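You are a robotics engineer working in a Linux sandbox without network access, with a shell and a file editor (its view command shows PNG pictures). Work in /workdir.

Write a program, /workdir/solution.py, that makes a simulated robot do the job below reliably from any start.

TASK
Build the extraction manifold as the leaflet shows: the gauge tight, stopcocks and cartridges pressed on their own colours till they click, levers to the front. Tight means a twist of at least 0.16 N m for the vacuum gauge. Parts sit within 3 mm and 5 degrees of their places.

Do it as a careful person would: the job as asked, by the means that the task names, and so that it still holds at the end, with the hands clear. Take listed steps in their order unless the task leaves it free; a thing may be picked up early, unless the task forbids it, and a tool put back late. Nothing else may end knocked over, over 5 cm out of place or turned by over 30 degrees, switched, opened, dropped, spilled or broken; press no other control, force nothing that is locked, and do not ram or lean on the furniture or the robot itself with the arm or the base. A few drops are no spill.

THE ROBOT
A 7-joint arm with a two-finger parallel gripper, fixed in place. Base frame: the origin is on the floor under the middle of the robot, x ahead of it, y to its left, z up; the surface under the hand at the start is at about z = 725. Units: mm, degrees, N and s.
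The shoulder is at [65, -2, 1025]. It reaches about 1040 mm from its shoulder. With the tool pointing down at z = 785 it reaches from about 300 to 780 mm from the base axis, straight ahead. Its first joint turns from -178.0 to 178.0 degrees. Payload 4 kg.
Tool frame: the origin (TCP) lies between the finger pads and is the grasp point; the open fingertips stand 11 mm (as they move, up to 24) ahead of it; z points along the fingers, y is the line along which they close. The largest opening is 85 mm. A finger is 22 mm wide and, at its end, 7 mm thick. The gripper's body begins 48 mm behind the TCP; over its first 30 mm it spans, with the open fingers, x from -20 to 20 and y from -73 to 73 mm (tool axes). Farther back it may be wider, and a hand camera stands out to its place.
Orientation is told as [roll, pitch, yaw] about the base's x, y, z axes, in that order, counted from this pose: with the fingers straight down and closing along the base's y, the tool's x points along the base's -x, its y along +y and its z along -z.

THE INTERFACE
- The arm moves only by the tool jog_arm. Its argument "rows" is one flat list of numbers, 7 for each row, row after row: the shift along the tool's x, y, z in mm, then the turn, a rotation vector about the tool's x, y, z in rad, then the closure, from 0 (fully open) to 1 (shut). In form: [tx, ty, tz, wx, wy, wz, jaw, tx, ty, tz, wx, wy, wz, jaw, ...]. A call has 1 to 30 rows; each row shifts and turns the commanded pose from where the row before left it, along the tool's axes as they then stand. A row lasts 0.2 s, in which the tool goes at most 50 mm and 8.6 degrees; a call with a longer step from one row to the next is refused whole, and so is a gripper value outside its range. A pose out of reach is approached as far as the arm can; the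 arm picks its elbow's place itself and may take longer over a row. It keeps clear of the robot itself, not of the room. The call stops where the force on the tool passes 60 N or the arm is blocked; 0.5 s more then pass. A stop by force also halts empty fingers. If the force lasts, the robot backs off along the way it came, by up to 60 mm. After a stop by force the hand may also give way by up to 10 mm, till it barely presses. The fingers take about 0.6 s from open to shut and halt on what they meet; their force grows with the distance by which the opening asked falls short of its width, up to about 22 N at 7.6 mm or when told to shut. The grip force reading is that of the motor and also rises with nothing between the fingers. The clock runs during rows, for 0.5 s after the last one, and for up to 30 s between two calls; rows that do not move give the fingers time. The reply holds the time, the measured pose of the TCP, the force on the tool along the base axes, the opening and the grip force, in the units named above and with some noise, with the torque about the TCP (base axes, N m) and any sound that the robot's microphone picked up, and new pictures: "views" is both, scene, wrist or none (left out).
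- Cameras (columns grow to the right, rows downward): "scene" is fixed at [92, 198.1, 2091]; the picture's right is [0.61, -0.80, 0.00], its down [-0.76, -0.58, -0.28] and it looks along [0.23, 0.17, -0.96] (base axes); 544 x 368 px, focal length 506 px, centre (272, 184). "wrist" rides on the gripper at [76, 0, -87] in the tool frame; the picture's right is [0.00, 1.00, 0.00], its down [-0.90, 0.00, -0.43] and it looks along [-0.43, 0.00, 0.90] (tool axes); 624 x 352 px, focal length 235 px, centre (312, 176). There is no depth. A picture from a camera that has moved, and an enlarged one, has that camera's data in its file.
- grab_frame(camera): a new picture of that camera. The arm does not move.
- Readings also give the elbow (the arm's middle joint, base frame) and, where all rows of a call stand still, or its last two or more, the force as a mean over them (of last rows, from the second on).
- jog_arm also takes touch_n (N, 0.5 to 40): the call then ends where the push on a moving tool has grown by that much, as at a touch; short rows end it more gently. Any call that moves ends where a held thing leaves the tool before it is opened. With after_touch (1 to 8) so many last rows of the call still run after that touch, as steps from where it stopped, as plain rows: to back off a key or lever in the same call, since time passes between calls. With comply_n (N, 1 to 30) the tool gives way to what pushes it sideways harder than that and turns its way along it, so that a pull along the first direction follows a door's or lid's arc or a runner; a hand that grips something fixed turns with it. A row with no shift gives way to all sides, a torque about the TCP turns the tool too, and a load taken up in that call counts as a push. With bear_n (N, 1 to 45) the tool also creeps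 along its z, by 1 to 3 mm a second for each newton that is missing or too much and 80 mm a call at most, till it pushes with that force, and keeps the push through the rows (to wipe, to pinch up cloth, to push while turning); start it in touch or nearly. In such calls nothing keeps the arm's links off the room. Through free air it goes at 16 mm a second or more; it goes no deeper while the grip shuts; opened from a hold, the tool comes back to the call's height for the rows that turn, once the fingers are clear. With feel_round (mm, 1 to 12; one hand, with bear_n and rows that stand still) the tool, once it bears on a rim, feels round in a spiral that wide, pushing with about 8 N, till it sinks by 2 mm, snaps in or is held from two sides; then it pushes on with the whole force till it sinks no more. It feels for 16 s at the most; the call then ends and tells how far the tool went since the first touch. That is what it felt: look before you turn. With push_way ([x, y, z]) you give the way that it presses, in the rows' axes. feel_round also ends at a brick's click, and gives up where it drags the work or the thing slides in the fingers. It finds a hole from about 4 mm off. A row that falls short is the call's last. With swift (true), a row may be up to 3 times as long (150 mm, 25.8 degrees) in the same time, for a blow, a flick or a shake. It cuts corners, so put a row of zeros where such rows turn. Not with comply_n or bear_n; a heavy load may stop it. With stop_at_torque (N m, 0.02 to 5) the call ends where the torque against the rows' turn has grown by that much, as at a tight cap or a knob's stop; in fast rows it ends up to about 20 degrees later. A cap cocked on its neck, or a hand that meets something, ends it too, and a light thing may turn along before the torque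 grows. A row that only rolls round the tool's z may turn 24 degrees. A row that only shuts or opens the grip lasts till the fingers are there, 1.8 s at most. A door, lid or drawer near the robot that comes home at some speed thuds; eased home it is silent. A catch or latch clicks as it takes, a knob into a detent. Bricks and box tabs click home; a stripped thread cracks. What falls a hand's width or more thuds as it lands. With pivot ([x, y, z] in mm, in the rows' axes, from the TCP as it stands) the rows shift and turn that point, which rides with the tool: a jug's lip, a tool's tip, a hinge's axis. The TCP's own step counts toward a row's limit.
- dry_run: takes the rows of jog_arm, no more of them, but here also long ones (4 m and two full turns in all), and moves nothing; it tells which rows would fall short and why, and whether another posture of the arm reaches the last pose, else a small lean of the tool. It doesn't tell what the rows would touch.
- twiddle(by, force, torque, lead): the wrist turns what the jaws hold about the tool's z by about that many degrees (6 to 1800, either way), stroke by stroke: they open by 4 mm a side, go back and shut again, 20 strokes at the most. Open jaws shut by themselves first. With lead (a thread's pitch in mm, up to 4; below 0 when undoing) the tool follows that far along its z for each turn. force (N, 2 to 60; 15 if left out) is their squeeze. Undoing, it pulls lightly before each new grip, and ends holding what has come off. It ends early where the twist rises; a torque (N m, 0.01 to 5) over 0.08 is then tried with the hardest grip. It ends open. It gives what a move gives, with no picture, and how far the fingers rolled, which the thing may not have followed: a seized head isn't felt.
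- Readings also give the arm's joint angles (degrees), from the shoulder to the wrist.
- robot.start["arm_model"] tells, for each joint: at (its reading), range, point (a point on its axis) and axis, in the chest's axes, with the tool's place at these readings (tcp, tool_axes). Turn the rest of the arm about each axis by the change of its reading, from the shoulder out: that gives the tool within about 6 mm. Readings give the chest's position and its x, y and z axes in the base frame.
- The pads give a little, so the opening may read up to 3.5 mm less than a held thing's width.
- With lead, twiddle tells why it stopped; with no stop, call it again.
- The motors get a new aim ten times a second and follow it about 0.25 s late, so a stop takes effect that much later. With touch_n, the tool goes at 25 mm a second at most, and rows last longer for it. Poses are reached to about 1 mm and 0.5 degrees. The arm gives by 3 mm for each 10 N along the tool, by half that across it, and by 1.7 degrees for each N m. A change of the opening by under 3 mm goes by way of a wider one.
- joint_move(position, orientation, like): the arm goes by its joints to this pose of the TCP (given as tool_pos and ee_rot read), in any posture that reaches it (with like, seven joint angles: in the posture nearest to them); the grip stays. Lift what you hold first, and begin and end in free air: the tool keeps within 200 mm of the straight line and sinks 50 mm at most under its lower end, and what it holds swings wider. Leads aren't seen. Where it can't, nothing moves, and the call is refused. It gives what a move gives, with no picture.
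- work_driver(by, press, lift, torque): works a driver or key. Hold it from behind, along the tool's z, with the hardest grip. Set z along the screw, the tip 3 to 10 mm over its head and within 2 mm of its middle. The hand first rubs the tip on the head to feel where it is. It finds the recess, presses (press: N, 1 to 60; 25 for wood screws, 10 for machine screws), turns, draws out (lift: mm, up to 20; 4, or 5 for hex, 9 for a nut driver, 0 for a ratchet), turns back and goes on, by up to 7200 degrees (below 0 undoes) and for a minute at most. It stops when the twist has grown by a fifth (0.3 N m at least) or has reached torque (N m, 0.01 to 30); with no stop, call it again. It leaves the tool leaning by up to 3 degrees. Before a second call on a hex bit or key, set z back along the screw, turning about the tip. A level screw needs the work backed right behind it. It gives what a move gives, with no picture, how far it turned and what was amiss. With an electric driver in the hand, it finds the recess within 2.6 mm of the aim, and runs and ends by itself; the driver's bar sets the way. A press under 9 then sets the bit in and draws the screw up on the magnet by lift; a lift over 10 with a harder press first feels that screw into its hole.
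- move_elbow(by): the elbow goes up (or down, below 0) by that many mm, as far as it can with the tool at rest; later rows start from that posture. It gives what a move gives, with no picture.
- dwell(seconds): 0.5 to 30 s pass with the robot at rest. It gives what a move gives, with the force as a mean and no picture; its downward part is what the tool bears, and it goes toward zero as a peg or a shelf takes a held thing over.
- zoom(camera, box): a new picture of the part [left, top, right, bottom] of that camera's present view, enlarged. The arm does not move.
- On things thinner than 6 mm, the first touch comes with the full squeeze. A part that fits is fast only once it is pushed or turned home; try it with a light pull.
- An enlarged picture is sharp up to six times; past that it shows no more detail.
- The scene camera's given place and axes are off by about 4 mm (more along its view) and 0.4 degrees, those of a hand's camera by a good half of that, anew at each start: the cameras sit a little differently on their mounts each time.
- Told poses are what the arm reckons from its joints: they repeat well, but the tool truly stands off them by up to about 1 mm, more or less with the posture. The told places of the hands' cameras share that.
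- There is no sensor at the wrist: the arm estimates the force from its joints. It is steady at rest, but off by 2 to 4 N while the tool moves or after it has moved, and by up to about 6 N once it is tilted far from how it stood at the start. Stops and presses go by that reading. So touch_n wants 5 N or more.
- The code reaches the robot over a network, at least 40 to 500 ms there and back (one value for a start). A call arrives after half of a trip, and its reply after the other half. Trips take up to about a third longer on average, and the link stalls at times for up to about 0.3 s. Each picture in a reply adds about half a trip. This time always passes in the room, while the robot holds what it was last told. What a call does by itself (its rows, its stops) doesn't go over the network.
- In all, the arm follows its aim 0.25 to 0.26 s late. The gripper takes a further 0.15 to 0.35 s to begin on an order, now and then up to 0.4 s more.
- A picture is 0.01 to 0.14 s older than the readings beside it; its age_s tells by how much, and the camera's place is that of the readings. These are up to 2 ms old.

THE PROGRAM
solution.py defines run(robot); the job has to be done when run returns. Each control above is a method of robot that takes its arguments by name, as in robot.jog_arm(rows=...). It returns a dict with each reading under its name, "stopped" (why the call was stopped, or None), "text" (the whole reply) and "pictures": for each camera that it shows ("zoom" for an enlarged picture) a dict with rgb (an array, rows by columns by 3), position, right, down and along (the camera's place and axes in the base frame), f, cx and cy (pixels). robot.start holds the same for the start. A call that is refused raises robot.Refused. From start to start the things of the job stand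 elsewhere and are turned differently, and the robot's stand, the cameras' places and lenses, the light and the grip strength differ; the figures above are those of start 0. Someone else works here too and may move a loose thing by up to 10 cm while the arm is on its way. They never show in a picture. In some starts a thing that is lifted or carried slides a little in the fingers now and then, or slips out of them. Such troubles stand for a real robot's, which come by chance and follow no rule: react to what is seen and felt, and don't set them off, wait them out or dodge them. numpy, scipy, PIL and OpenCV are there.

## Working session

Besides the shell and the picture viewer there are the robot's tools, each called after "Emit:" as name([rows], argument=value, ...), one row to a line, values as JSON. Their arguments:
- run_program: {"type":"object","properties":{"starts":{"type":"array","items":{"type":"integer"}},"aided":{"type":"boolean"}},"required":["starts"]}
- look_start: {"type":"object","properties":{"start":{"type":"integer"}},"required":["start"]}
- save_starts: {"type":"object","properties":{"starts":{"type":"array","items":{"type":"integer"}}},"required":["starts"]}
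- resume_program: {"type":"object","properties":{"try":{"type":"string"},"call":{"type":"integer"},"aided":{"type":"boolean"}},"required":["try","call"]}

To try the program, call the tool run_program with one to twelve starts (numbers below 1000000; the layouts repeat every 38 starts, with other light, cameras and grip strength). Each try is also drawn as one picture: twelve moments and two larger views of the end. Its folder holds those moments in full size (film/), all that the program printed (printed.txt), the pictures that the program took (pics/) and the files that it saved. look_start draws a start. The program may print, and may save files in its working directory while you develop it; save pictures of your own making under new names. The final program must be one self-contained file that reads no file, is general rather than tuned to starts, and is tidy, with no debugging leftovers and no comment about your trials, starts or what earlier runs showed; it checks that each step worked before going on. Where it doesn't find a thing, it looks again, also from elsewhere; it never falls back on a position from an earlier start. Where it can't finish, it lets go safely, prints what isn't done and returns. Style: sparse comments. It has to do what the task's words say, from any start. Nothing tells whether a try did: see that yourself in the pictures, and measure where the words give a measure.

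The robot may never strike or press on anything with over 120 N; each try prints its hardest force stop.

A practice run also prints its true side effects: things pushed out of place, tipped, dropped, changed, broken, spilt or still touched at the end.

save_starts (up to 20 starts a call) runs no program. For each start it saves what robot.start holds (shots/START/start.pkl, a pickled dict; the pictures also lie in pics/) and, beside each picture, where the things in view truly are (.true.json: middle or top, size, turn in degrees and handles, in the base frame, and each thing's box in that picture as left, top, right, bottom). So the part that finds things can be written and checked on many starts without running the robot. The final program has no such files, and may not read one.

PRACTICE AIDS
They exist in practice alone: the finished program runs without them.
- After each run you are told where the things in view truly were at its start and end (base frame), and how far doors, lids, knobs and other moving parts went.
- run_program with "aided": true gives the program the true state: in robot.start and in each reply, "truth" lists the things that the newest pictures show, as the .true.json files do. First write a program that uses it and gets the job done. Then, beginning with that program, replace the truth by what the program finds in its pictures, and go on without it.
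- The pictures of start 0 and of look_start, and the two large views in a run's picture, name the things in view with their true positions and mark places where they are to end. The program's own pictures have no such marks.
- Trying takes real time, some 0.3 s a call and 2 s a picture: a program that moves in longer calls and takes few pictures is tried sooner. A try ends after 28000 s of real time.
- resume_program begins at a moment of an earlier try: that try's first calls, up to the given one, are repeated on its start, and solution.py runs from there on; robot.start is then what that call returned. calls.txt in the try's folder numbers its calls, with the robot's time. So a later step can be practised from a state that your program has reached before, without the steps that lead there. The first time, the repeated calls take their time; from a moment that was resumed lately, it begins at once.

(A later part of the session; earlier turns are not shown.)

Emit:
run_program(starts=[800,803,806,809,812,815,818,821,824,827,830,833])

```text
start 800: the program ran to its end; ended at 700 s after 457 calls; force stops 0; side effects: none; picture: runs/048_start800/film.png
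truly, at the start (base frame, mm): vacuum tank middle [348.0, 455.0, 771.0], turned 124.0 degrees; grey tube rack middle [29.0, 613.0, 760.0], turned -43.0 degrees; collection tube middle [104.0, 668.0, 763.0], turned -42.0 degrees; collection tube middle [135.0, 640.0, 763.0], turned -42.0 degrees; collection tube middle [166.0, 611.0, 763.0], turned -42.0 degrees; collection tube middle [198.0, 583.0, 763.0], turned -42.0 degrees; manifold lid middle [195.0, 793.0, 739.0], turned -116.0 degrees; red stopcock middle [506.0, 211.0, 762.0], turned -18.0 degrees; red cartridge middle [498.0, 279.0, 763.0], turned -33.0 degrees; yellow stopcock middle [433.0, 259.0, 762.0], turned -53.0 degrees; yellow cartridge middle [569.0, 233.0, 763.0], turned -33.0 degrees; green stopcock middle [542.0, 188.0, 762.0], turned -3.0 degrees; green cartridge middle [463.0, 302.0, 763.0], turned -33.0 degrees; blue stopcock middle [469.0, 235.0, 762.0], turned -43.0 degrees; blue cartridge middle [533.0, 256.0, 763.0], turned -33.0 degrees; vacuum gauge middle [545.0, 313.0, 760.0], turned -33.0 degrees
truly, at the end (base frame, mm): vacuum tank middle [348.0, 455.0, 771.0], turned 124.0 degrees; manifold lid middle [367.0, 428.0, 826.0], turned 124.0 degrees; red stopcock middle [406.0, 379.0, 849.0], turned 124.0 degrees; red cartridge middle [402.0, 376.0, 893.0], turned -31.0 degrees; yellow stopcock middle [382.0, 413.0, 849.0], turned 124.0 degrees; yellow cartridge middle [378.0, 411.0, 893.0], turned 11.0 degrees; green stopcock middle [359.0, 448.0, 849.0], turned 124.0 degrees; green cartridge middle [355.0, 446.0, 893.0], turned -30.0 degrees; blue stopcock middle [335.0, 483.0, 849.0], turned 124.0 degrees; blue cartridge middle [331.0, 481.0, 893.0], turned 8.0 degrees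; vacuum gauge middle [285.0, 549.0, 774.0], turned 88.0 degrees; white tube stand middle [151.0, 626.0, 738.0], turned -42.0 degrees; leaflet middle [562.0, 722.0, 858.0], turned -46.0 degrees; white fittings stand middle [518.0, 271.0, 739.0], turned -33.0 degrees
The manifold is built.

start 803: the program ran to its end; ended at 808 s after 423 calls; force stops 0; side effects: none; picture: runs/048_start803/film.png
truly, at the start (base frame, mm): vacuum tank middle [368.0, 447.0, 771.0], turned -21.0 degrees; grey tube rack middle [17.0, 647.0, 760.0], turned -65.0 degrees; collection tube middle [104.0, 706.0, 763.0], turned -47.0 degrees; collection tube middle [132.0, 676.0, 763.0], turned -47.0 degrees; collection tube middle [161.0, 645.0, 763.0], turned -47.0 degrees; collection tube middle [190.0, 614.0, 763.0], turned -47.0 degrees; manifold lid middle [257.0, 704.0, 739.0], turned -31.0 degrees; red stopcock middle [663.0, 246.0, 762.0], turned -9.0 degrees; red cartridge middle [645.0, 312.0, 763.0], turned -24.0 degrees; yellow stopcock middle [583.0, 281.0, 762.0], turned -44.0 degrees; yellow cartridge middle [721.0, 278.0, 763.0], turned -24.0 degrees; green stopcock middle [703.0, 229.0, 762.0], turned 6.0 degrees; green cartridge middle [606.0, 328.0, 763.0], turned -24.0 degrees; blue stopcock middle [623.0, 264.0, 762.0], turned -34.0 degrees; blue cartridge middle [683.0, 295.0, 763.0], turned -24.0 degrees; vacuum gauge middle [686.0, 352.0, 760.0], turned -24.0 degrees
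truly, at the end (base frame, mm): vacuum tank middle [368.0, 447.0, 771.0], turned -21.0 degrees; grey tube rack middle [337.0, 460.0, 773.0], turned -21.0 degrees; manifold lid middle [336.0, 458.0, 826.0], turned -21.0 degrees; red stopcock middle [276.0, 476.0, 849.0], turned -21.0 degrees; red cartridge middle [277.0, 481.0, 893.0], turned 4.0 degrees; yellow stopcock middle [315.0, 461.0, 849.0], turned -21.0 degrees; yellow cartridge middle [317.0, 466.0, 893.0], turned 2.0 degrees; green stopcock middle [354.0, 446.0, 849.0], turned -20.0 degrees; green cartridge middle [356.0, 451.0, 893.0], turned 3.0 degrees; blue stopcock middle [394.0, 431.0, 849.0], turned -21.0 degrees; blue cartridge middle [395.0, 436.0, 893.0], turned 4.0 degrees; vacuum gauge middle [474.0, 407.0, 774.0], turned 65.0 degrees; leaflet middle [659.0, 649.0, 858.0], turned -48.0 degrees; white fittings stand middle [665.0, 307.0, 739.0], turned -24.0 degrees; white tube stand middle [147.0, 660.0, 738.0], turned -47.0 degrees
The manifold is built.

start 806: the program ran to its end; ended at 740 s after 461 calls; force stops 0; side effects: none; picture: runs/048_start806/film.png
truly, at the start (base frame, mm): vacuum tank middle [443.0, 480.0, 771.0], turned 42.0 degrees; grey tube rack middle [57.0, 698.0, 760.0], turned 146.0 degrees; collection tube middle [231.0, 615.0, 763.0], turned -38.0 degrees; collection tube middle [264.0, 589.0, 763.0], turned -38.0 degrees; collection tube middle [297.0, 563.0, 763.0], turned -38.0 degrees; collection tube middle [330.0, 537.0, 763.0], turned -38.0 degrees; manifold lid middle [271.0, 800.0, 739.0], turned -11.0 degrees; red stopcock middle [490.0, 140.0, 762.0], turned -32.0 degrees; red cartridge middle [500.0, 207.0, 763.0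], turned -47.0 degrees; yellow stopcock middle [432.0, 204.0, 762.0], turned -67.0 degrees; yellow cartridge middle [557.0, 146.0, 763.0], turned -47.0 degrees; green stopcock middle [520.0, 109.0, 762.0], turned -17.0 degrees; green cartridge middle [471.0, 238.0, 763.0], turned -47.0 degrees; blue stopcock middle [460.0, 172.0, 762.0], turned -57.0 degrees; blue cartridge middle [528.0, 177.0, 763.0], turned -47.0 degrees; vacuum gauge middle [554.0, 229.0, 760.0], turned -47.0 degrees
truly, at the end (base frame, mm): vacuum tank middle [443.0, 480.0, 771.0], turned 42.0 degrees; grey tube rack middle [419.0, 457.0, 773.0], turned 42.0 degrees; manifold lid middle [419.0, 457.0, 826.0], turned 42.0 degrees; red stopcock middle [375.0, 412.0, 849.0], turned 42.0 degrees; red cartridge middle [372.0, 415.0, 893.0], turned -21.0 degrees; yellow stopcock middle [406.0, 440.0, 849.0], turned 42.0 degrees; yellow cartridge middle [403.0, 444.0, 893.0], turned -22.0 degrees; green stopcock middle [438.0, 468.0, 849.0], turned 42.0 degrees; green cartridge middle [434.0, 472.0, 893.0], turned -21.0 degrees; blue stopcock middle [469.0, 496.0, 849.0], turned 42.0 degrees; blue cartridge middle [466.0, 500.0, 893.0], turned -21.0 degrees; vacuum gauge middle [527.0, 556.0, 774.0], turned 0.0 degrees; leaflet middle [662.0, 650.0, 858.0], turned -39.0 degrees; white tube stand middle [280.0, 576.0, 738.0], turned -38.0 degrees; white fittings stand middle [517.0, 195.0, 739.0], turned -47.0 degrees
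The manifold is built.

start 809: the program ran to its end; ended at 772 s after 472 calls; force stops 0; side effects: none; picture: runs/048_start809/film.png
truly, at the start (base frame, mm): vacuum tank middle [639.0, 161.0, 771.0], turned -9.0 degrees; grey tube rack middle [832.0, 239.0, 760.0], turned -92.0 degrees; collection tube middle [552.0, 457.0, 763.0], turned -88.0 degrees; collection tube middle [553.0, 415.0, 763.0], turned -88.0 degrees; collection tube middle [554.0, 373.0, 763.0], turned -88.0 degrees; collection tube middle [556.0, 331.0, 763.0], turned -88.0 degrees; manifold lid middle [762.0, 503.0, 739.0], turned -53.0 degrees; red stopcock middle [588.0, -230.0, 762.0], turned -58.0 degrees; red cartridge middle [626.0, -173.0, 763.0], turned -73.0 degrees; yellow stopcock middle [564.0, -146.0, 762.0], turned -93.0 degrees; yellow cartridge middle [650.0, -254.0, 763.0], turned -73.0 degrees; green stopcock middle [601.0, -271.0, 762.0], turned -43.0 degrees; green cartridge middle [614.0, -133.0, 763.0], turned -73.0 degrees; blue stopcock middle [576.0, -187.0, 762.0], turned -83.0 degrees; blue cartridge middle [638.0, -213.0, 763.0], turned -73.0 degrees; vacuum gauge middle [684.0, -178.0, 760.0], turned -73.0 degrees
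truly, at the end (base frame, mm): vacuum tank middle [639.0, 161.0, 771.0], turned -9.0 degrees; grey tube rack middle [605.0, 166.0, 773.0], turned 171.0 degrees; manifold lid middle [606.0, 165.0, 826.0], turned -9.0 degrees; red stopcock middle [543.0, 171.0, 849.0], turned -9.0 degrees; red cartridge middle [544.0, 175.0, 893.0], turned -37.0 degrees; yellow stopcock middle [585.0, 164.0, 849.0], turned -10.0 degrees; yellow cartridge middle [586.0, 169.0, 893.0], turned -34.0 degrees; green stopcock middle [626.0, 157.0, 849.0], turned -9.0 degrees; green cartridge middle [627.0, 162.0, 893.0], turned -36.0 degrees; blue stopcock middle [668.0, 151.0, 849.0], turned -9.0 degrees; blue cartridge middle [669.0, 155.0, 893.0], turned -35.0 degrees; vacuum gauge middle [751.0, 143.0, 774.0], turned 32.0 degrees; white tube stand middle [554.0, 394.0, 738.0], turned -88.0 degrees; leaflet middle [987.0, 73.0, 858.0], turned -89.0 degrees; white fittings stand middle [636.0, -192.0, 739.0], turned -73.0 degrees
The manifold is built.

start 812: the program ran to its end; ended at 666 s after 420 calls; force stops 0; side effects: none; picture: runs/048_start812/film.png
truly, at the start (base frame, mm): vacuum tank middle [316.0, 339.0, 771.0], turned 48.0 degrees; grey tube rack middle [107.0, 446.0, 760.0], turned 139.0 degrees; collection tube middle [51.0, 621.0, 763.0], turned -45.0 degrees; collection tube middle [80.0, 591.0, 763.0], turned -45.0 degrees; collection tube middle [110.0, 561.0, 763.0], turned -45.0 degrees; collection tube middle [140.0, 532.0, 763.0], turned -45.0 degrees; manifold lid middle [245.0, 626.0, 739.0], turned -176.0 degrees; red stopcock middle [453.0, 203.0, 762.0], turned -35.0 degrees; red cartridge middle [466.0, 270.0, 763.0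], turned -50.0 degrees; yellow stopcock middle [398.0, 270.0, 762.0], turned -70.0 degrees; yellow cartridge middle [520.0, 206.0, 763.0], turned -50.0 degrees; green stopcock middle [481.0, 170.0, 762.0], turned -20.0 degrees; green cartridge middle [439.0, 302.0, 763.0], turned -50.0 degrees; blue stopcock middle [425.0, 237.0, 762.0], turned -60.0 degrees; blue cartridge middle [493.0, 238.0, 763.0], turned -50.0 degrees; vacuum gauge middle [521.0, 289.0, 760.0], turned -50.0 degrees
truly, at the end (base frame, mm): vacuum tank middle [316.0, 339.0, 771.0], turned 48.0 degrees; manifold lid middle [294.0, 314.0, 826.0], turned 48.0 degrees; red stopcock middle [255.0, 264.0, 849.0], turned 49.0 degrees; red cartridge middle [251.0, 267.0, 893.0], turned -42.0 degrees; yellow stopcock middle [283.0, 295.0, 849.0], turned 48.0 degrees; yellow cartridge middle [279.0, 298.0, 893.0], turned -16.0 degrees; green stopcock middle [311.0, 326.0, 849.0], turned 48.0 degrees; green cartridge middle [308.0, 329.0, 893.0], turned -42.0 degrees; blue stopcock middle [339.0, 357.0, 849.0], turned 48.0 degrees; blue cartridge middle [336.0, 361.0, 893.0], turned -16.0 degrees; vacuum gauge middle [392.0, 422.0, 774.0], turned 72.0 degrees; white fittings stand middle [482.0, 256.0, 739.0], turned -50.0 degrees; white tube stand middle [95.0, 576.0, 738.0], turned -45.0 degrees; leaflet middle [593.0, 634.0, 858.0], turned -50.0 degrees
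The manifold is built.

start 815: the program ran to its end; ended at 764 s after 455 calls; force stops 0; side effects: none; picture: runs/048_start815/film.png
truly, at the start (base frame, mm): vacuum tank middle [609.0, 185.0, 771.0], turned 70.0 degrees; grey tube rack middle [475.0, 489.0, 760.0], turned -102.0 degrees; collection tube middle [571.0, 551.0, 763.0], turned -86.0 degrees; collection tube middle [574.0, 509.0, 763.0], turned -86.0 degrees; collection tube middle [577.0, 467.0, 763.0], turned -86.0 degrees; collection tube middle [580.0, 425.0, 763.0], turned -86.0 degrees; manifold lid middle [745.0, 522.0, 739.0], turned -39.0 degrees; red stopcock middle [495.0, -134.0, 762.0], turned -86.0 degrees; red cartridge middle [555.0, -102.0, 763.0], turned -101.0 degrees; yellow stopcock middle [512.0, -49.0, 762.0], turned -121.0 degrees; yellow cartridge middle [539.0, -184.0, 763.0], turned -101.0 degrees; green stopcock middle [487.0, -177.0, 762.0], turned -71.0 degrees; green cartridge middle [563.0, -61.0, 763.0], turned -101.0 degrees; blue stopcock middle [503.0, -91.0, 762.0], turned -111.0 degrees; blue cartridge middle [547.0, -143.0, 763.0], turned -101.0 degrees; vacuum gauge middle [604.0, -133.0, 760.0], turned -101.0 degrees
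truly, at the end (base frame, mm): vacuum tank middle [609.0, 185.0, 771.0], turned 70.0 degrees; grey tube rack middle [597.0, 154.0, 773.0], turned -110.0 degrees; manifold lid middle [597.0, 154.0, 826.0], turned 70.0 degrees; red stopcock middle [580.0, 93.0, 849.0], turned 70.0 degrees; red cartridge middle [576.0, 95.0, 893.0], turned -85.0 degrees; yellow stopcock middle [595.0, 133.0, 849.0], turned 71.0 degrees; yellow cartridge middle [590.0, 134.0, 893.0], turned -86.0 degrees; green stopcock middle [609.0, 172.0, 849.0], turned 70.0 degrees; green cartridge middle [605.0, 174.0, 893.0], turned -86.0 degrees; blue stopcock middle [623.0, 212.0, 849.0], turned 70.0 degrees; blue cartridge middle [619.0, 213.0, 893.0], turned -43.0 degrees; vacuum gauge middle [647.0, 291.0, 774.0], turned 46.0 degrees; white tube stand middle [575.0, 488.0, 738.0], turned -86.0 degrees; leaflet middle [964.0, 173.0, 858.0], turned -88.0 degrees; white fittings stand middle [555.0, -123.0, 739.0], turned -101.0 degrees
The manifold is built.

start 818: the program ran to its end; ended at 664 s after 428 calls; force stops 0; side effects: none; picture: runs/048_start818/film.png
truly, at the start (base frame, mm): vacuum tank middle [337.0, 510.0, 771.0], turned -90.0 degrees; grey tube rack middle [32.0, 632.0, 760.0], turned -53.0 degrees; collection tube middle [73.0, 760.0, 763.0], turned -58.0 degrees; collection tube middle [95.0, 724.0, 763.0], turned -58.0 degrees; collection tube middle [118.0, 688.0, 763.0], turned -58.0 degrees; collection tube middle [140.0, 653.0, 763.0], turned -58.0 degrees; manifold lid middle [237.0, 814.0, 739.0], turned 71.0 degrees; red stopcock middle [553.0, 293.0, 762.0], turned -54.0 degrees; red cartridge middle [587.0, 352.0, 763.0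], turned -69.0 degrees; yellow stopcock middle [523.0, 374.0, 762.0], turned -89.0 degrees; yellow cartridge middle [617.0, 273.0, 763.0], turned -69.0 degrees; green stopcock middle [569.0, 252.0, 762.0], turned -39.0 degrees; green cartridge middle [572.0, 391.0, 763.0], turned -69.0 degrees; blue stopcock middle [537.0, 334.0, 762.0], turned -79.0 degrees; blue cartridge middle [602.0, 312.0, 763.0], turned -69.0 degrees; vacuum gauge middle [645.0, 351.0, 760.0], turned -69.0 degrees
truly, at the end (base frame, mm): vacuum tank middle [337.0, 510.0, 771.0], turned -90.0 degrees; grey tube rack middle [337.0, 542.0, 773.0], turned -90.0 degrees; manifold lid middle [337.0, 544.0, 826.0], turned -90.0 degrees; red stopcock middle [332.0, 607.0, 849.0], turned -90.0 degrees; red cartridge middle [337.0, 607.0, 893.0], turned -24.0 degrees; yellow stopcock middle [332.0, 565.0, 849.0], turned -91.0 degrees; yellow cartridge middle [337.0, 565.0, 893.0], turned -24.0 degrees; green stopcock middle [332.0, 523.0, 849.0], turned -91.0 degrees; green cartridge middle [337.0, 523.0, 893.0], turned -25.0 degrees; blue stopcock middle [331.0, 481.0, 849.0], turned -90.0 degrees; blue cartridge middle [337.0, 481.0, 893.0], turned -24.0 degrees; vacuum gauge middle [336.0, 397.0, 774.0], turned -45.0 degrees; white fittings stand middle [598.0, 333.0, 739.0], turned -70.0 degrees; leaflet middle [604.0, 725.0, 858.0], turned -57.0 degrees; white tube stand middle [106.0, 706.0, 738.0], turned -58.0 degrees
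The manifold is built.

start 821: the program ran to its end; ended at 805 s after 478 calls; force stops 0; side effects: none; picture: runs/048_start821/film.png
truly, at the start (base frame, mm): vacuum tank middle [446.0, 532.0, 771.0], turned -23.0 degrees; grey tube rack middle [234.0, 492.0, 760.0], turned -26.0 degrees; collection tube middle [121.0, 747.0, 763.0], turned -55.0 degrees; collection tube middle [144.0, 712.0, 763.0], turned -55.0 degrees; collection tube middle [168.0, 678.0, 763.0], turned -55.0 degrees; collection tube middle [192.0, 643.0, 763.0], turned -55.0 degrees; manifold lid middle [229.0, 831.0, 739.0], turned -57.0 degrees; red stopcock middle [558.0, 252.0, 762.0], turned -27.0 degrees; red cartridge middle [562.0, 320.0, 763.0], turned -42.0 degrees; yellow stopcock middle [494.0, 311.0, 762.0], turned -62.0 degrees; yellow cartridge middle [624.0, 264.0, 763.0], turned -42.0 degrees; green stopcock middle [591.0, 224.0, 762.0], turned -12.0 degrees; green cartridge middle [531.0, 349.0, 763.0], turned -42.0 degrees; blue stopcock middle [526.0, 282.0, 762.0], turned -52.0 degrees; blue cartridge middle [593.0, 292.0, 763.0], turned -42.0 degrees; vacuum gauge middle [614.0, 346.0, 760.0], turned -42.0 degrees
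truly, at the end (base frame, mm): vacuum tank middle [446.0, 532.0, 771.0], turned -23.0 degrees; grey tube rack middle [415.0, 544.0, 773.0], turned -23.0 degrees; manifold lid middle [416.0, 545.0, 826.0], turned -23.0 degrees; red stopcock middle [356.0, 566.0, 849.0], turned -23.0 degrees; red cartridge middle [358.0, 570.0, 893.0], turned -23.0 degrees; yellow stopcock middle [395.0, 549.0, 849.0], turned -22.0 degrees; yellow cartridge middle [397.0, 553.0, 893.0], turned -23.0 degrees; green stopcock middle [434.0, 532.0, 849.0], turned -24.0 degrees; green cartridge middle [436.0, 537.0, 893.0], turned -23.0 degrees; blue stopcock middle [472.0, 516.0, 849.0], turned -23.0 degrees; blue cartridge middle [474.0, 520.0, 893.0], turned -23.0 degrees; vacuum gauge middle [550.0, 487.0, 774.0], turned 65.0 degrees; leaflet middle [631.0, 678.0, 858.0], turned -41.0 degrees; white fittings stand middle [580.0, 309.0, 739.0], turned -42.0 degrees; white tube stand middle [152.0, 695.0, 738.0], turned -58.0 degrees
tube 2: it doesn't go down into its place
The manifold is built.

start 824: the program ran to its end; ended at 661 s after 420 calls; force stops 0; side effects: none; picture: runs/048_start824/film.png
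truly, at the start (base frame, mm): vacuum tank middle [373.0, 423.0, 771.0], turned -147.0 degrees; grey tube rack middle [59.0, 541.0, 760.0], turned 136.0 degrees; collection tube middle [95.0, 663.0, 763.0], turned -48.0 degrees; collection tube middle [122.0, 631.0, 763.0], turned -48.0 degrees; collection tube middle [150.0, 600.0, 763.0], turned -48.0 degrees; collection tube middle [178.0, 569.0, 763.0], turned -48.0 degrees; manifold lid middle [227.0, 737.0, 739.0], turned -110.0 degrees; red stopcock middle [564.0, 289.0, 762.0], turned -24.0 degrees; red cartridge middle [563.0, 357.0, 763.0], turned -39.0 degrees; yellow stopcock middle [497.0, 344.0, 762.0], turned -59.0 degrees; yellow cartridge middle [629.0, 304.0, 763.0], turned -39.0 degrees; green stopcock middle [598.0, 262.0, 762.0], turned -9.0 degrees; green cartridge middle [531.0, 384.0, 763.0], turned -39.0 degrees; blue stopcock middle [530.0, 317.0, 762.0], turned -49.0 degrees; blue cartridge middle [596.0, 331.0, 763.0], turned -39.0 degrees; vacuum gauge middle [614.0, 386.0, 760.0], turned -39.0 degrees
truly, at the end (base frame, mm): vacuum tank middle [372.0, 424.0, 771.0], turned -147.0 degrees; grey tube rack middle [400.0, 441.0, 773.0], turned 33.0 degrees; manifold lid middle [400.0, 442.0, 826.0], turned -147.0 degrees; red stopcock middle [450.0, 480.0, 849.0], turned -147.0 degrees; red cartridge middle [453.0, 476.0, 893.0], turned -28.0 degrees; yellow stopcock middle [415.0, 457.0, 849.0], turned -147.0 degrees; yellow cartridge middle [417.0, 453.0, 893.0], turned -29.0 degrees; green stopcock middle [380.0, 434.0, 849.0], turned -147.0 degrees; green cartridge middle [382.0, 430.0, 893.0], turned -28.0 degrees; blue stopcock middle [344.0, 412.0, 849.0], turned -147.0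 degrees; blue cartridge middle [347.0, 408.0, 893.0], turned -28.0 degrees; vacuum gauge middle [278.0, 362.0, 774.0], turned 79.0 degrees; white fittings stand middle [582.0, 347.0, 739.0], turned -39.0 degrees; leaflet middle [596.0, 637.0, 858.0], turned -47.0 degrees; white tube stand middle [137.0, 616.0, 738.0], turned -49.0 degrees
The manifold is built.

start 827: the program ran to its end; ended at 861 s after 415 calls; force stops 0; side effects: none; picture: runs/048_start827/film.png
truly, at the start (base frame, mm): vacuum tank middle [211.0, 370.0, 771.0], turned -34.0 degrees; grey tube rack middle [-41.0, 566.0, 760.0], turned -55.0 degrees; collection tube middle [27.0, 699.0, 763.0], turned -48.0 degrees; collection tube middle [55.0, 668.0, 763.0], turned -48.0 degrees; collection tube middle [84.0, 637.0, 763.0], turned -48.0 degrees; collection tube middle [112.0, 606.0, 763.0], turned -48.0 degrees; manifold lid middle [190.0, 759.0, 739.0], turned -157.0 degrees; red stopcock middle [395.0, 124.0, 762.0], turned -47.0 degrees; red cartridge middle [421.0, 187.0, 763.0], turned -62.0 degrees; yellow stopcock middle [354.0, 200.0, 762.0], turned -82.0 degrees; yellow cartridge middle [460.0, 113.0, 763.0], turned -62.0 degrees; green stopcock middle [416.0, 86.0, 762.0], turned -32.0 degrees; green cartridge middle [401.0, 224.0, 763.0], turned -62.0 degrees; blue stopcock middle [374.0, 162.0, 762.0], turned -72.0 degrees; blue cartridge middle [441.0, 150.0, 763.0], turned -62.0 degrees; vacuum gauge middle [478.0, 194.0, 760.0], turned -62.0 degrees
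truly, at the end (base frame, mm): vacuum tank middle [211.0, 370.0, 771.0], turned -35.0 degrees; grey tube rack middle [184.0, 390.0, 773.0], turned -35.0 degrees; manifold lid middle [184.0, 388.0, 826.0], turned -35.0 degrees; red stopcock middle [129.0, 420.0, 849.0], turned -35.0 degrees; red cartridge middle [132.0, 424.0, 893.0], turned -6.0 degrees; yellow stopcock middle [164.0, 396.0, 849.0], turned -34.0 degrees; yellow cartridge middle [166.0, 400.0, 893.0], turned -8.0 degrees; green stopcock middle [198.0, 373.0, 849.0], turned -34.0 degrees; green cartridge middle [201.0, 376.0, 893.0], turned -35.0 degrees; blue stopcock middle [233.0, 349.0, 849.0], turned -34.0 degrees; blue cartridge middle [236.0, 353.0, 893.0], turned -19.0 degrees; vacuum gauge middle [304.0, 306.0, 774.0], turned 71.0 degrees; white fittings stand middle [434.0, 170.0, 739.0], turned -62.0 degrees; white tube stand middle [70.0, 653.0, 738.0], turned -48.0 degrees; leaflet middle [546.0, 595.0, 858.0], turned -33.0 degrees
The manifold is built.

start 830: the program ran to its end; ended at 701 s after 447 calls; force stops 0; side effects: none; picture: runs/048_start830/film.png
truly, at the start (base frame, mm): vacuum tank middle [597.0, 295.0, 771.0], turned -147.0 degrees; grey tube rack middle [432.0, 428.0, 760.0], turned 47.0 degrees; collection tube middle [274.0, 562.0, 763.0], turned -20.0 degrees; collection tube middle [314.0, 547.0, 763.0], turned -20.0 degrees; collection tube middle [353.0, 532.0, 763.0], turned -20.0 degrees; collection tube middle [393.0, 518.0, 763.0], turned -20.0 degrees; manifold lid middle [471.0, 690.0, 739.0], turned 44.0 degrees; red stopcock middle [717.0, 80.0, 762.0], turned -41.0 degrees; red cartridge middle [736.0, 145.0,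 763.0], turned -56.0 degrees; yellow stopcock middle [668.0, 152.0, 762.0], turned -76.0 degrees; yellow cartridge middle [783.0, 76.0, 763.0], turned -56.0 degrees; green stopcock middle [741.0, 45.0, 762.0], turned -26.0 degrees; green cartridge middle [713.0, 180.0, 763.0], turned -56.0 degrees; blue stopcock middle [692.0, 117.0, 762.0], turned -66.0 degrees; blue cartridge middle [760.0, 110.0, 763.0], turned -56.0 degrees; vacuum gauge middle [793.0, 158.0, 760.0], turned -56.0 degrees
truly, at the end (base frame, mm): vacuum tank middle [597.0, 295.0, 771.0], turned -147.0 degrees; grey tube rack middle [624.0, 314.0, 773.0], turned 33.0 degrees; manifold lid middle [625.0, 313.0, 826.0], turned -147.0 degrees; red stopcock middle [675.0, 351.0, 849.0], turned -147.0 degrees; red cartridge middle [678.0, 347.0, 893.0], turned -27.0 degrees; yellow stopcock middle [640.0, 329.0, 849.0], turned -147.0 degrees; yellow cartridge middle [642.0, 325.0, 893.0], turned 32.0 degrees; green stopcock middle [604.0, 306.0, 849.0], turned -148.0 degrees; green cartridge middle [607.0, 302.0, 893.0], turned -58.0 degrees; blue stopcock middle [569.0, 283.0, 849.0], turned -148.0 degrees; blue cartridge middle [572.0, 280.0, 893.0], turned -28.0 degrees; vacuum gauge middle [502.0, 234.0, 774.0], turned 95.0 degrees; white fittings stand middle [751.0, 130.0, 739.0], turned -56.0 degrees; leaflet middle [835.0, 488.0, 858.0], turned -39.0 degrees; white tube stand middle [333.0, 540.0, 738.0], turned -20.0 degrees
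The manifold is built.

start 833: the program ran to its end; ended at 671 s after 424 calls; force stops 0; side effects: none; picture: runs/048_start833/film.png
truly, at the start (base frame, mm): vacuum tank middle [286.0, 409.0, 771.0], turned -94.0 degrees; grey tube rack middle [58.0, 565.0, 760.0], turned 117.0 degrees; collection tube middle [91.0, 679.0, 763.0], turned -47.0 degrees; collection tube middle [120.0, 648.0, 763.0], turned -47.0 degrees; collection tube middle [148.0, 618.0, 763.0], turned -47.0 degrees; collection tube middle [177.0, 587.0, 763.0], turned -47.0 degrees; manifold lid middle [183.0, 723.0, 739.0], turned 139.0 degrees; red stopcock middle [617.0, 153.0, 762.0], turned -9.0 degrees; red cartridge middle [598.0, 219.0, 763.0], turned -24.0 degrees; yellow stopcock middle [537.0, 188.0, 762.0], turned -44.0 degrees; yellow cartridge middle [675.0, 185.0, 763.0], turned -24.0 degrees; green stopcock middle [657.0, 137.0, 762.0], turned 6.0 degrees; green cartridge middle [560.0, 236.0, 763.0], turned -24.0 degrees; blue stopcock middle [577.0, 171.0, 762.0], turned -34.0 degrees; blue cartridge middle [637.0, 202.0, 763.0], turned -24.0 degrees; vacuum gauge middle [639.0, 260.0, 760.0], turned -24.0 degrees
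truly, at the end (base frame, mm): vacuum tank middle [286.0, 409.0, 771.0], turned -94.0 degrees; manifold lid middle [288.0, 442.0, 826.0], turned -94.0 degrees; red stopcock middle [289.0, 505.0, 849.0], turned -94.0 degrees; red cartridge middle [293.0, 505.0, 893.0], turned 21.0 degrees; yellow stopcock middle [285.0, 463.0, 849.0], turned -94.0 degrees; yellow cartridge middle [290.0, 463.0, 893.0], turned 21.0 degrees; green stopcock middle [282.0, 421.0, 849.0], turned -94.0 degrees; green cartridge middle [287.0, 421.0, 893.0], turned 22.0 degrees; blue stopcock middle [279.0, 379.0, 849.0], turned -94.0 degrees; blue cartridge middle [284.0, 380.0, 893.0], turned 23.0 degrees; vacuum gauge middle [278.0, 297.0, 774.0], turned 74.0 degrees; white tube stand middle [134.0, 633.0, 738.0], turned -47.0 degrees; white fittings stand middle [619.0, 214.0, 739.0], turned -24.0 degrees
The manifold is built.
```

```bash
cd /workdir && cat tmp/tubes.py && ./py tmp/tubes.py 048 "{800:(348,455,124),803:(368,447,-21),806:(443,480,42),809:(639,161,-9),812:(316,339,48),815:(609,185,70),818:(337,510,-90),821:(446,532,-23),824:(372,424,-147),827:(211,370,-35),830:(597,295,-147),833:(286,409,-94)}"; for d in runs/048_*; do echo $d; cat $d/printed.txt; done
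```

```text
from off import *
run=sys.argv[1]; ends=eval(sys.argv[2]); ims=[]
for n,(x,y,yaw) in ends.items():
    d=f'runs/{run}_start{n}'; T=pose(x,y,BENCH,yaw)@pose(-33)@RACK_HOME; best=None
    for p in sorted(glob.glob(d+'/pics/*_zoom.png')):
        j=json.load(open(p[:-3]+'json'))
        if np.linalg.norm(np.subtract(j['position'],T[:3,3]))>380: continue
        rgb=cv2.imread(p)[...,::-1]; v=View(dict(j,rgb=rgb),white_balance(cv2.imread(d+'/pics/000_wrist.png')[...,::-1]))
        if not v.shows(apply(T,[(a,0,69) for a in ROW])).all(): continue
        tank=fit(v,tank_outline,T@inv(RACK_HOME),(4,4,4,0,0,1))[0]@RACK_HOME
        F=[fit(v,above(tube_outline,60),tank@pose(a,0,3),(2,2,0,0,0,0),(2.5,1.5,.8)) for a in ROW]; s=min(f[1] for f in F)
        if best is None or s>best[0]: best=s,p,v,F,tank,rgb
    s,p,v,F,tank,rgb=best
    print(n,p[-12:],'share %.2f'%s,'rim off (mm)',[round(float(np.hypot(*((inv(tank)@f[0])[:2,3]-(a,0)))),1) for f,a in zip(F,ROW)])
    px=v.project(apply(tank@inv(RACK_HOME),TANK.corners)); lo=np.maximum(px.min(0),0).astype(int); hi=px.max(0).astype(int)
    c=np.ascontiguousarray(rgb[lo[1]:hi[1],lo[0]:hi[0],::-1]); k=min(330/c.shape[1],260/c.shape[0]); c=cv2.resize(c,None,fx=k,fy=k); im=np.zeros((262,332,3),np.uint8); im[:c.shape[0],:c.shape[1]]=c
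    cv2.putText(im,str(n),(4,18),0,.6,(0,0,255),2); ims.append(im)
while len(ims)%4: ims.append(0*ims[0])
cv2.imwrite('tmp/m.png',np.vstack([np.hstack(ims[i:i+4]) for i in range(0,len(ims),4)]))
800 262_zoom.png share 0.38 rim off (mm) [1.2, 1.3, 2.1, 1.6]
803 240_zoom.png share 0.67 rim off (mm) [2.1, 2.0, 1.1, 1.8]
806 283_zoom.png share 0.37 rim off (mm) [0.6, 0.8, 0.3, 0.3]
809 293_zoom.png share 0.55 rim off (mm) [1.5, 1.6, 0.9, 1.1]
812 233_zoom.png share 0.83 rim off (mm) [2.6, 2.3, 2.3, 1.8]
815 274_zoom.png share 0.39 rim off (mm) [0.9, 0.2, 0.2, 0.5]
818 236_zoom.png share 0.22 rim off (mm) [0.9, 1.0, 1.0, 1.1]
821 246_zoom.png share 0.18 rim off (mm) [2.0, 1.8, 1.5, 0.5]
824 237_zoom.png share 0.55 rim off (mm) [0.9, 0.6, 1.1, 1.1]
827 232_zoom.png share 0.43 rim off (mm) [2.1, 1.3, 1.4, 1.3]
830 252_zoom.png share 0.22 rim off (mm) [1.0, 1.4, 0.9, 1.4]
833 226_zoom.png share 0.47 rim off (mm) [1.1, 1.8, 1.5, 1.0]
runs/048_start800
The manifold is built.
runs/048_start803
The manifold is built.
runs/048_start806
The manifold is built.
runs/048_start809
The manifold is built.
runs/048_start812
The manifold is built.
runs/048_start815
The manifold is built.
runs/048_start818
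The manifold is built.
runs/048_start821
tube 2: it doesn't go down into its place
The manifold is built.
runs/048_start824
The manifold is built.
runs/048_start827
The manifold is built.
runs/048_start830
The manifold is built.
runs/048_start833
The manifold is built.
```

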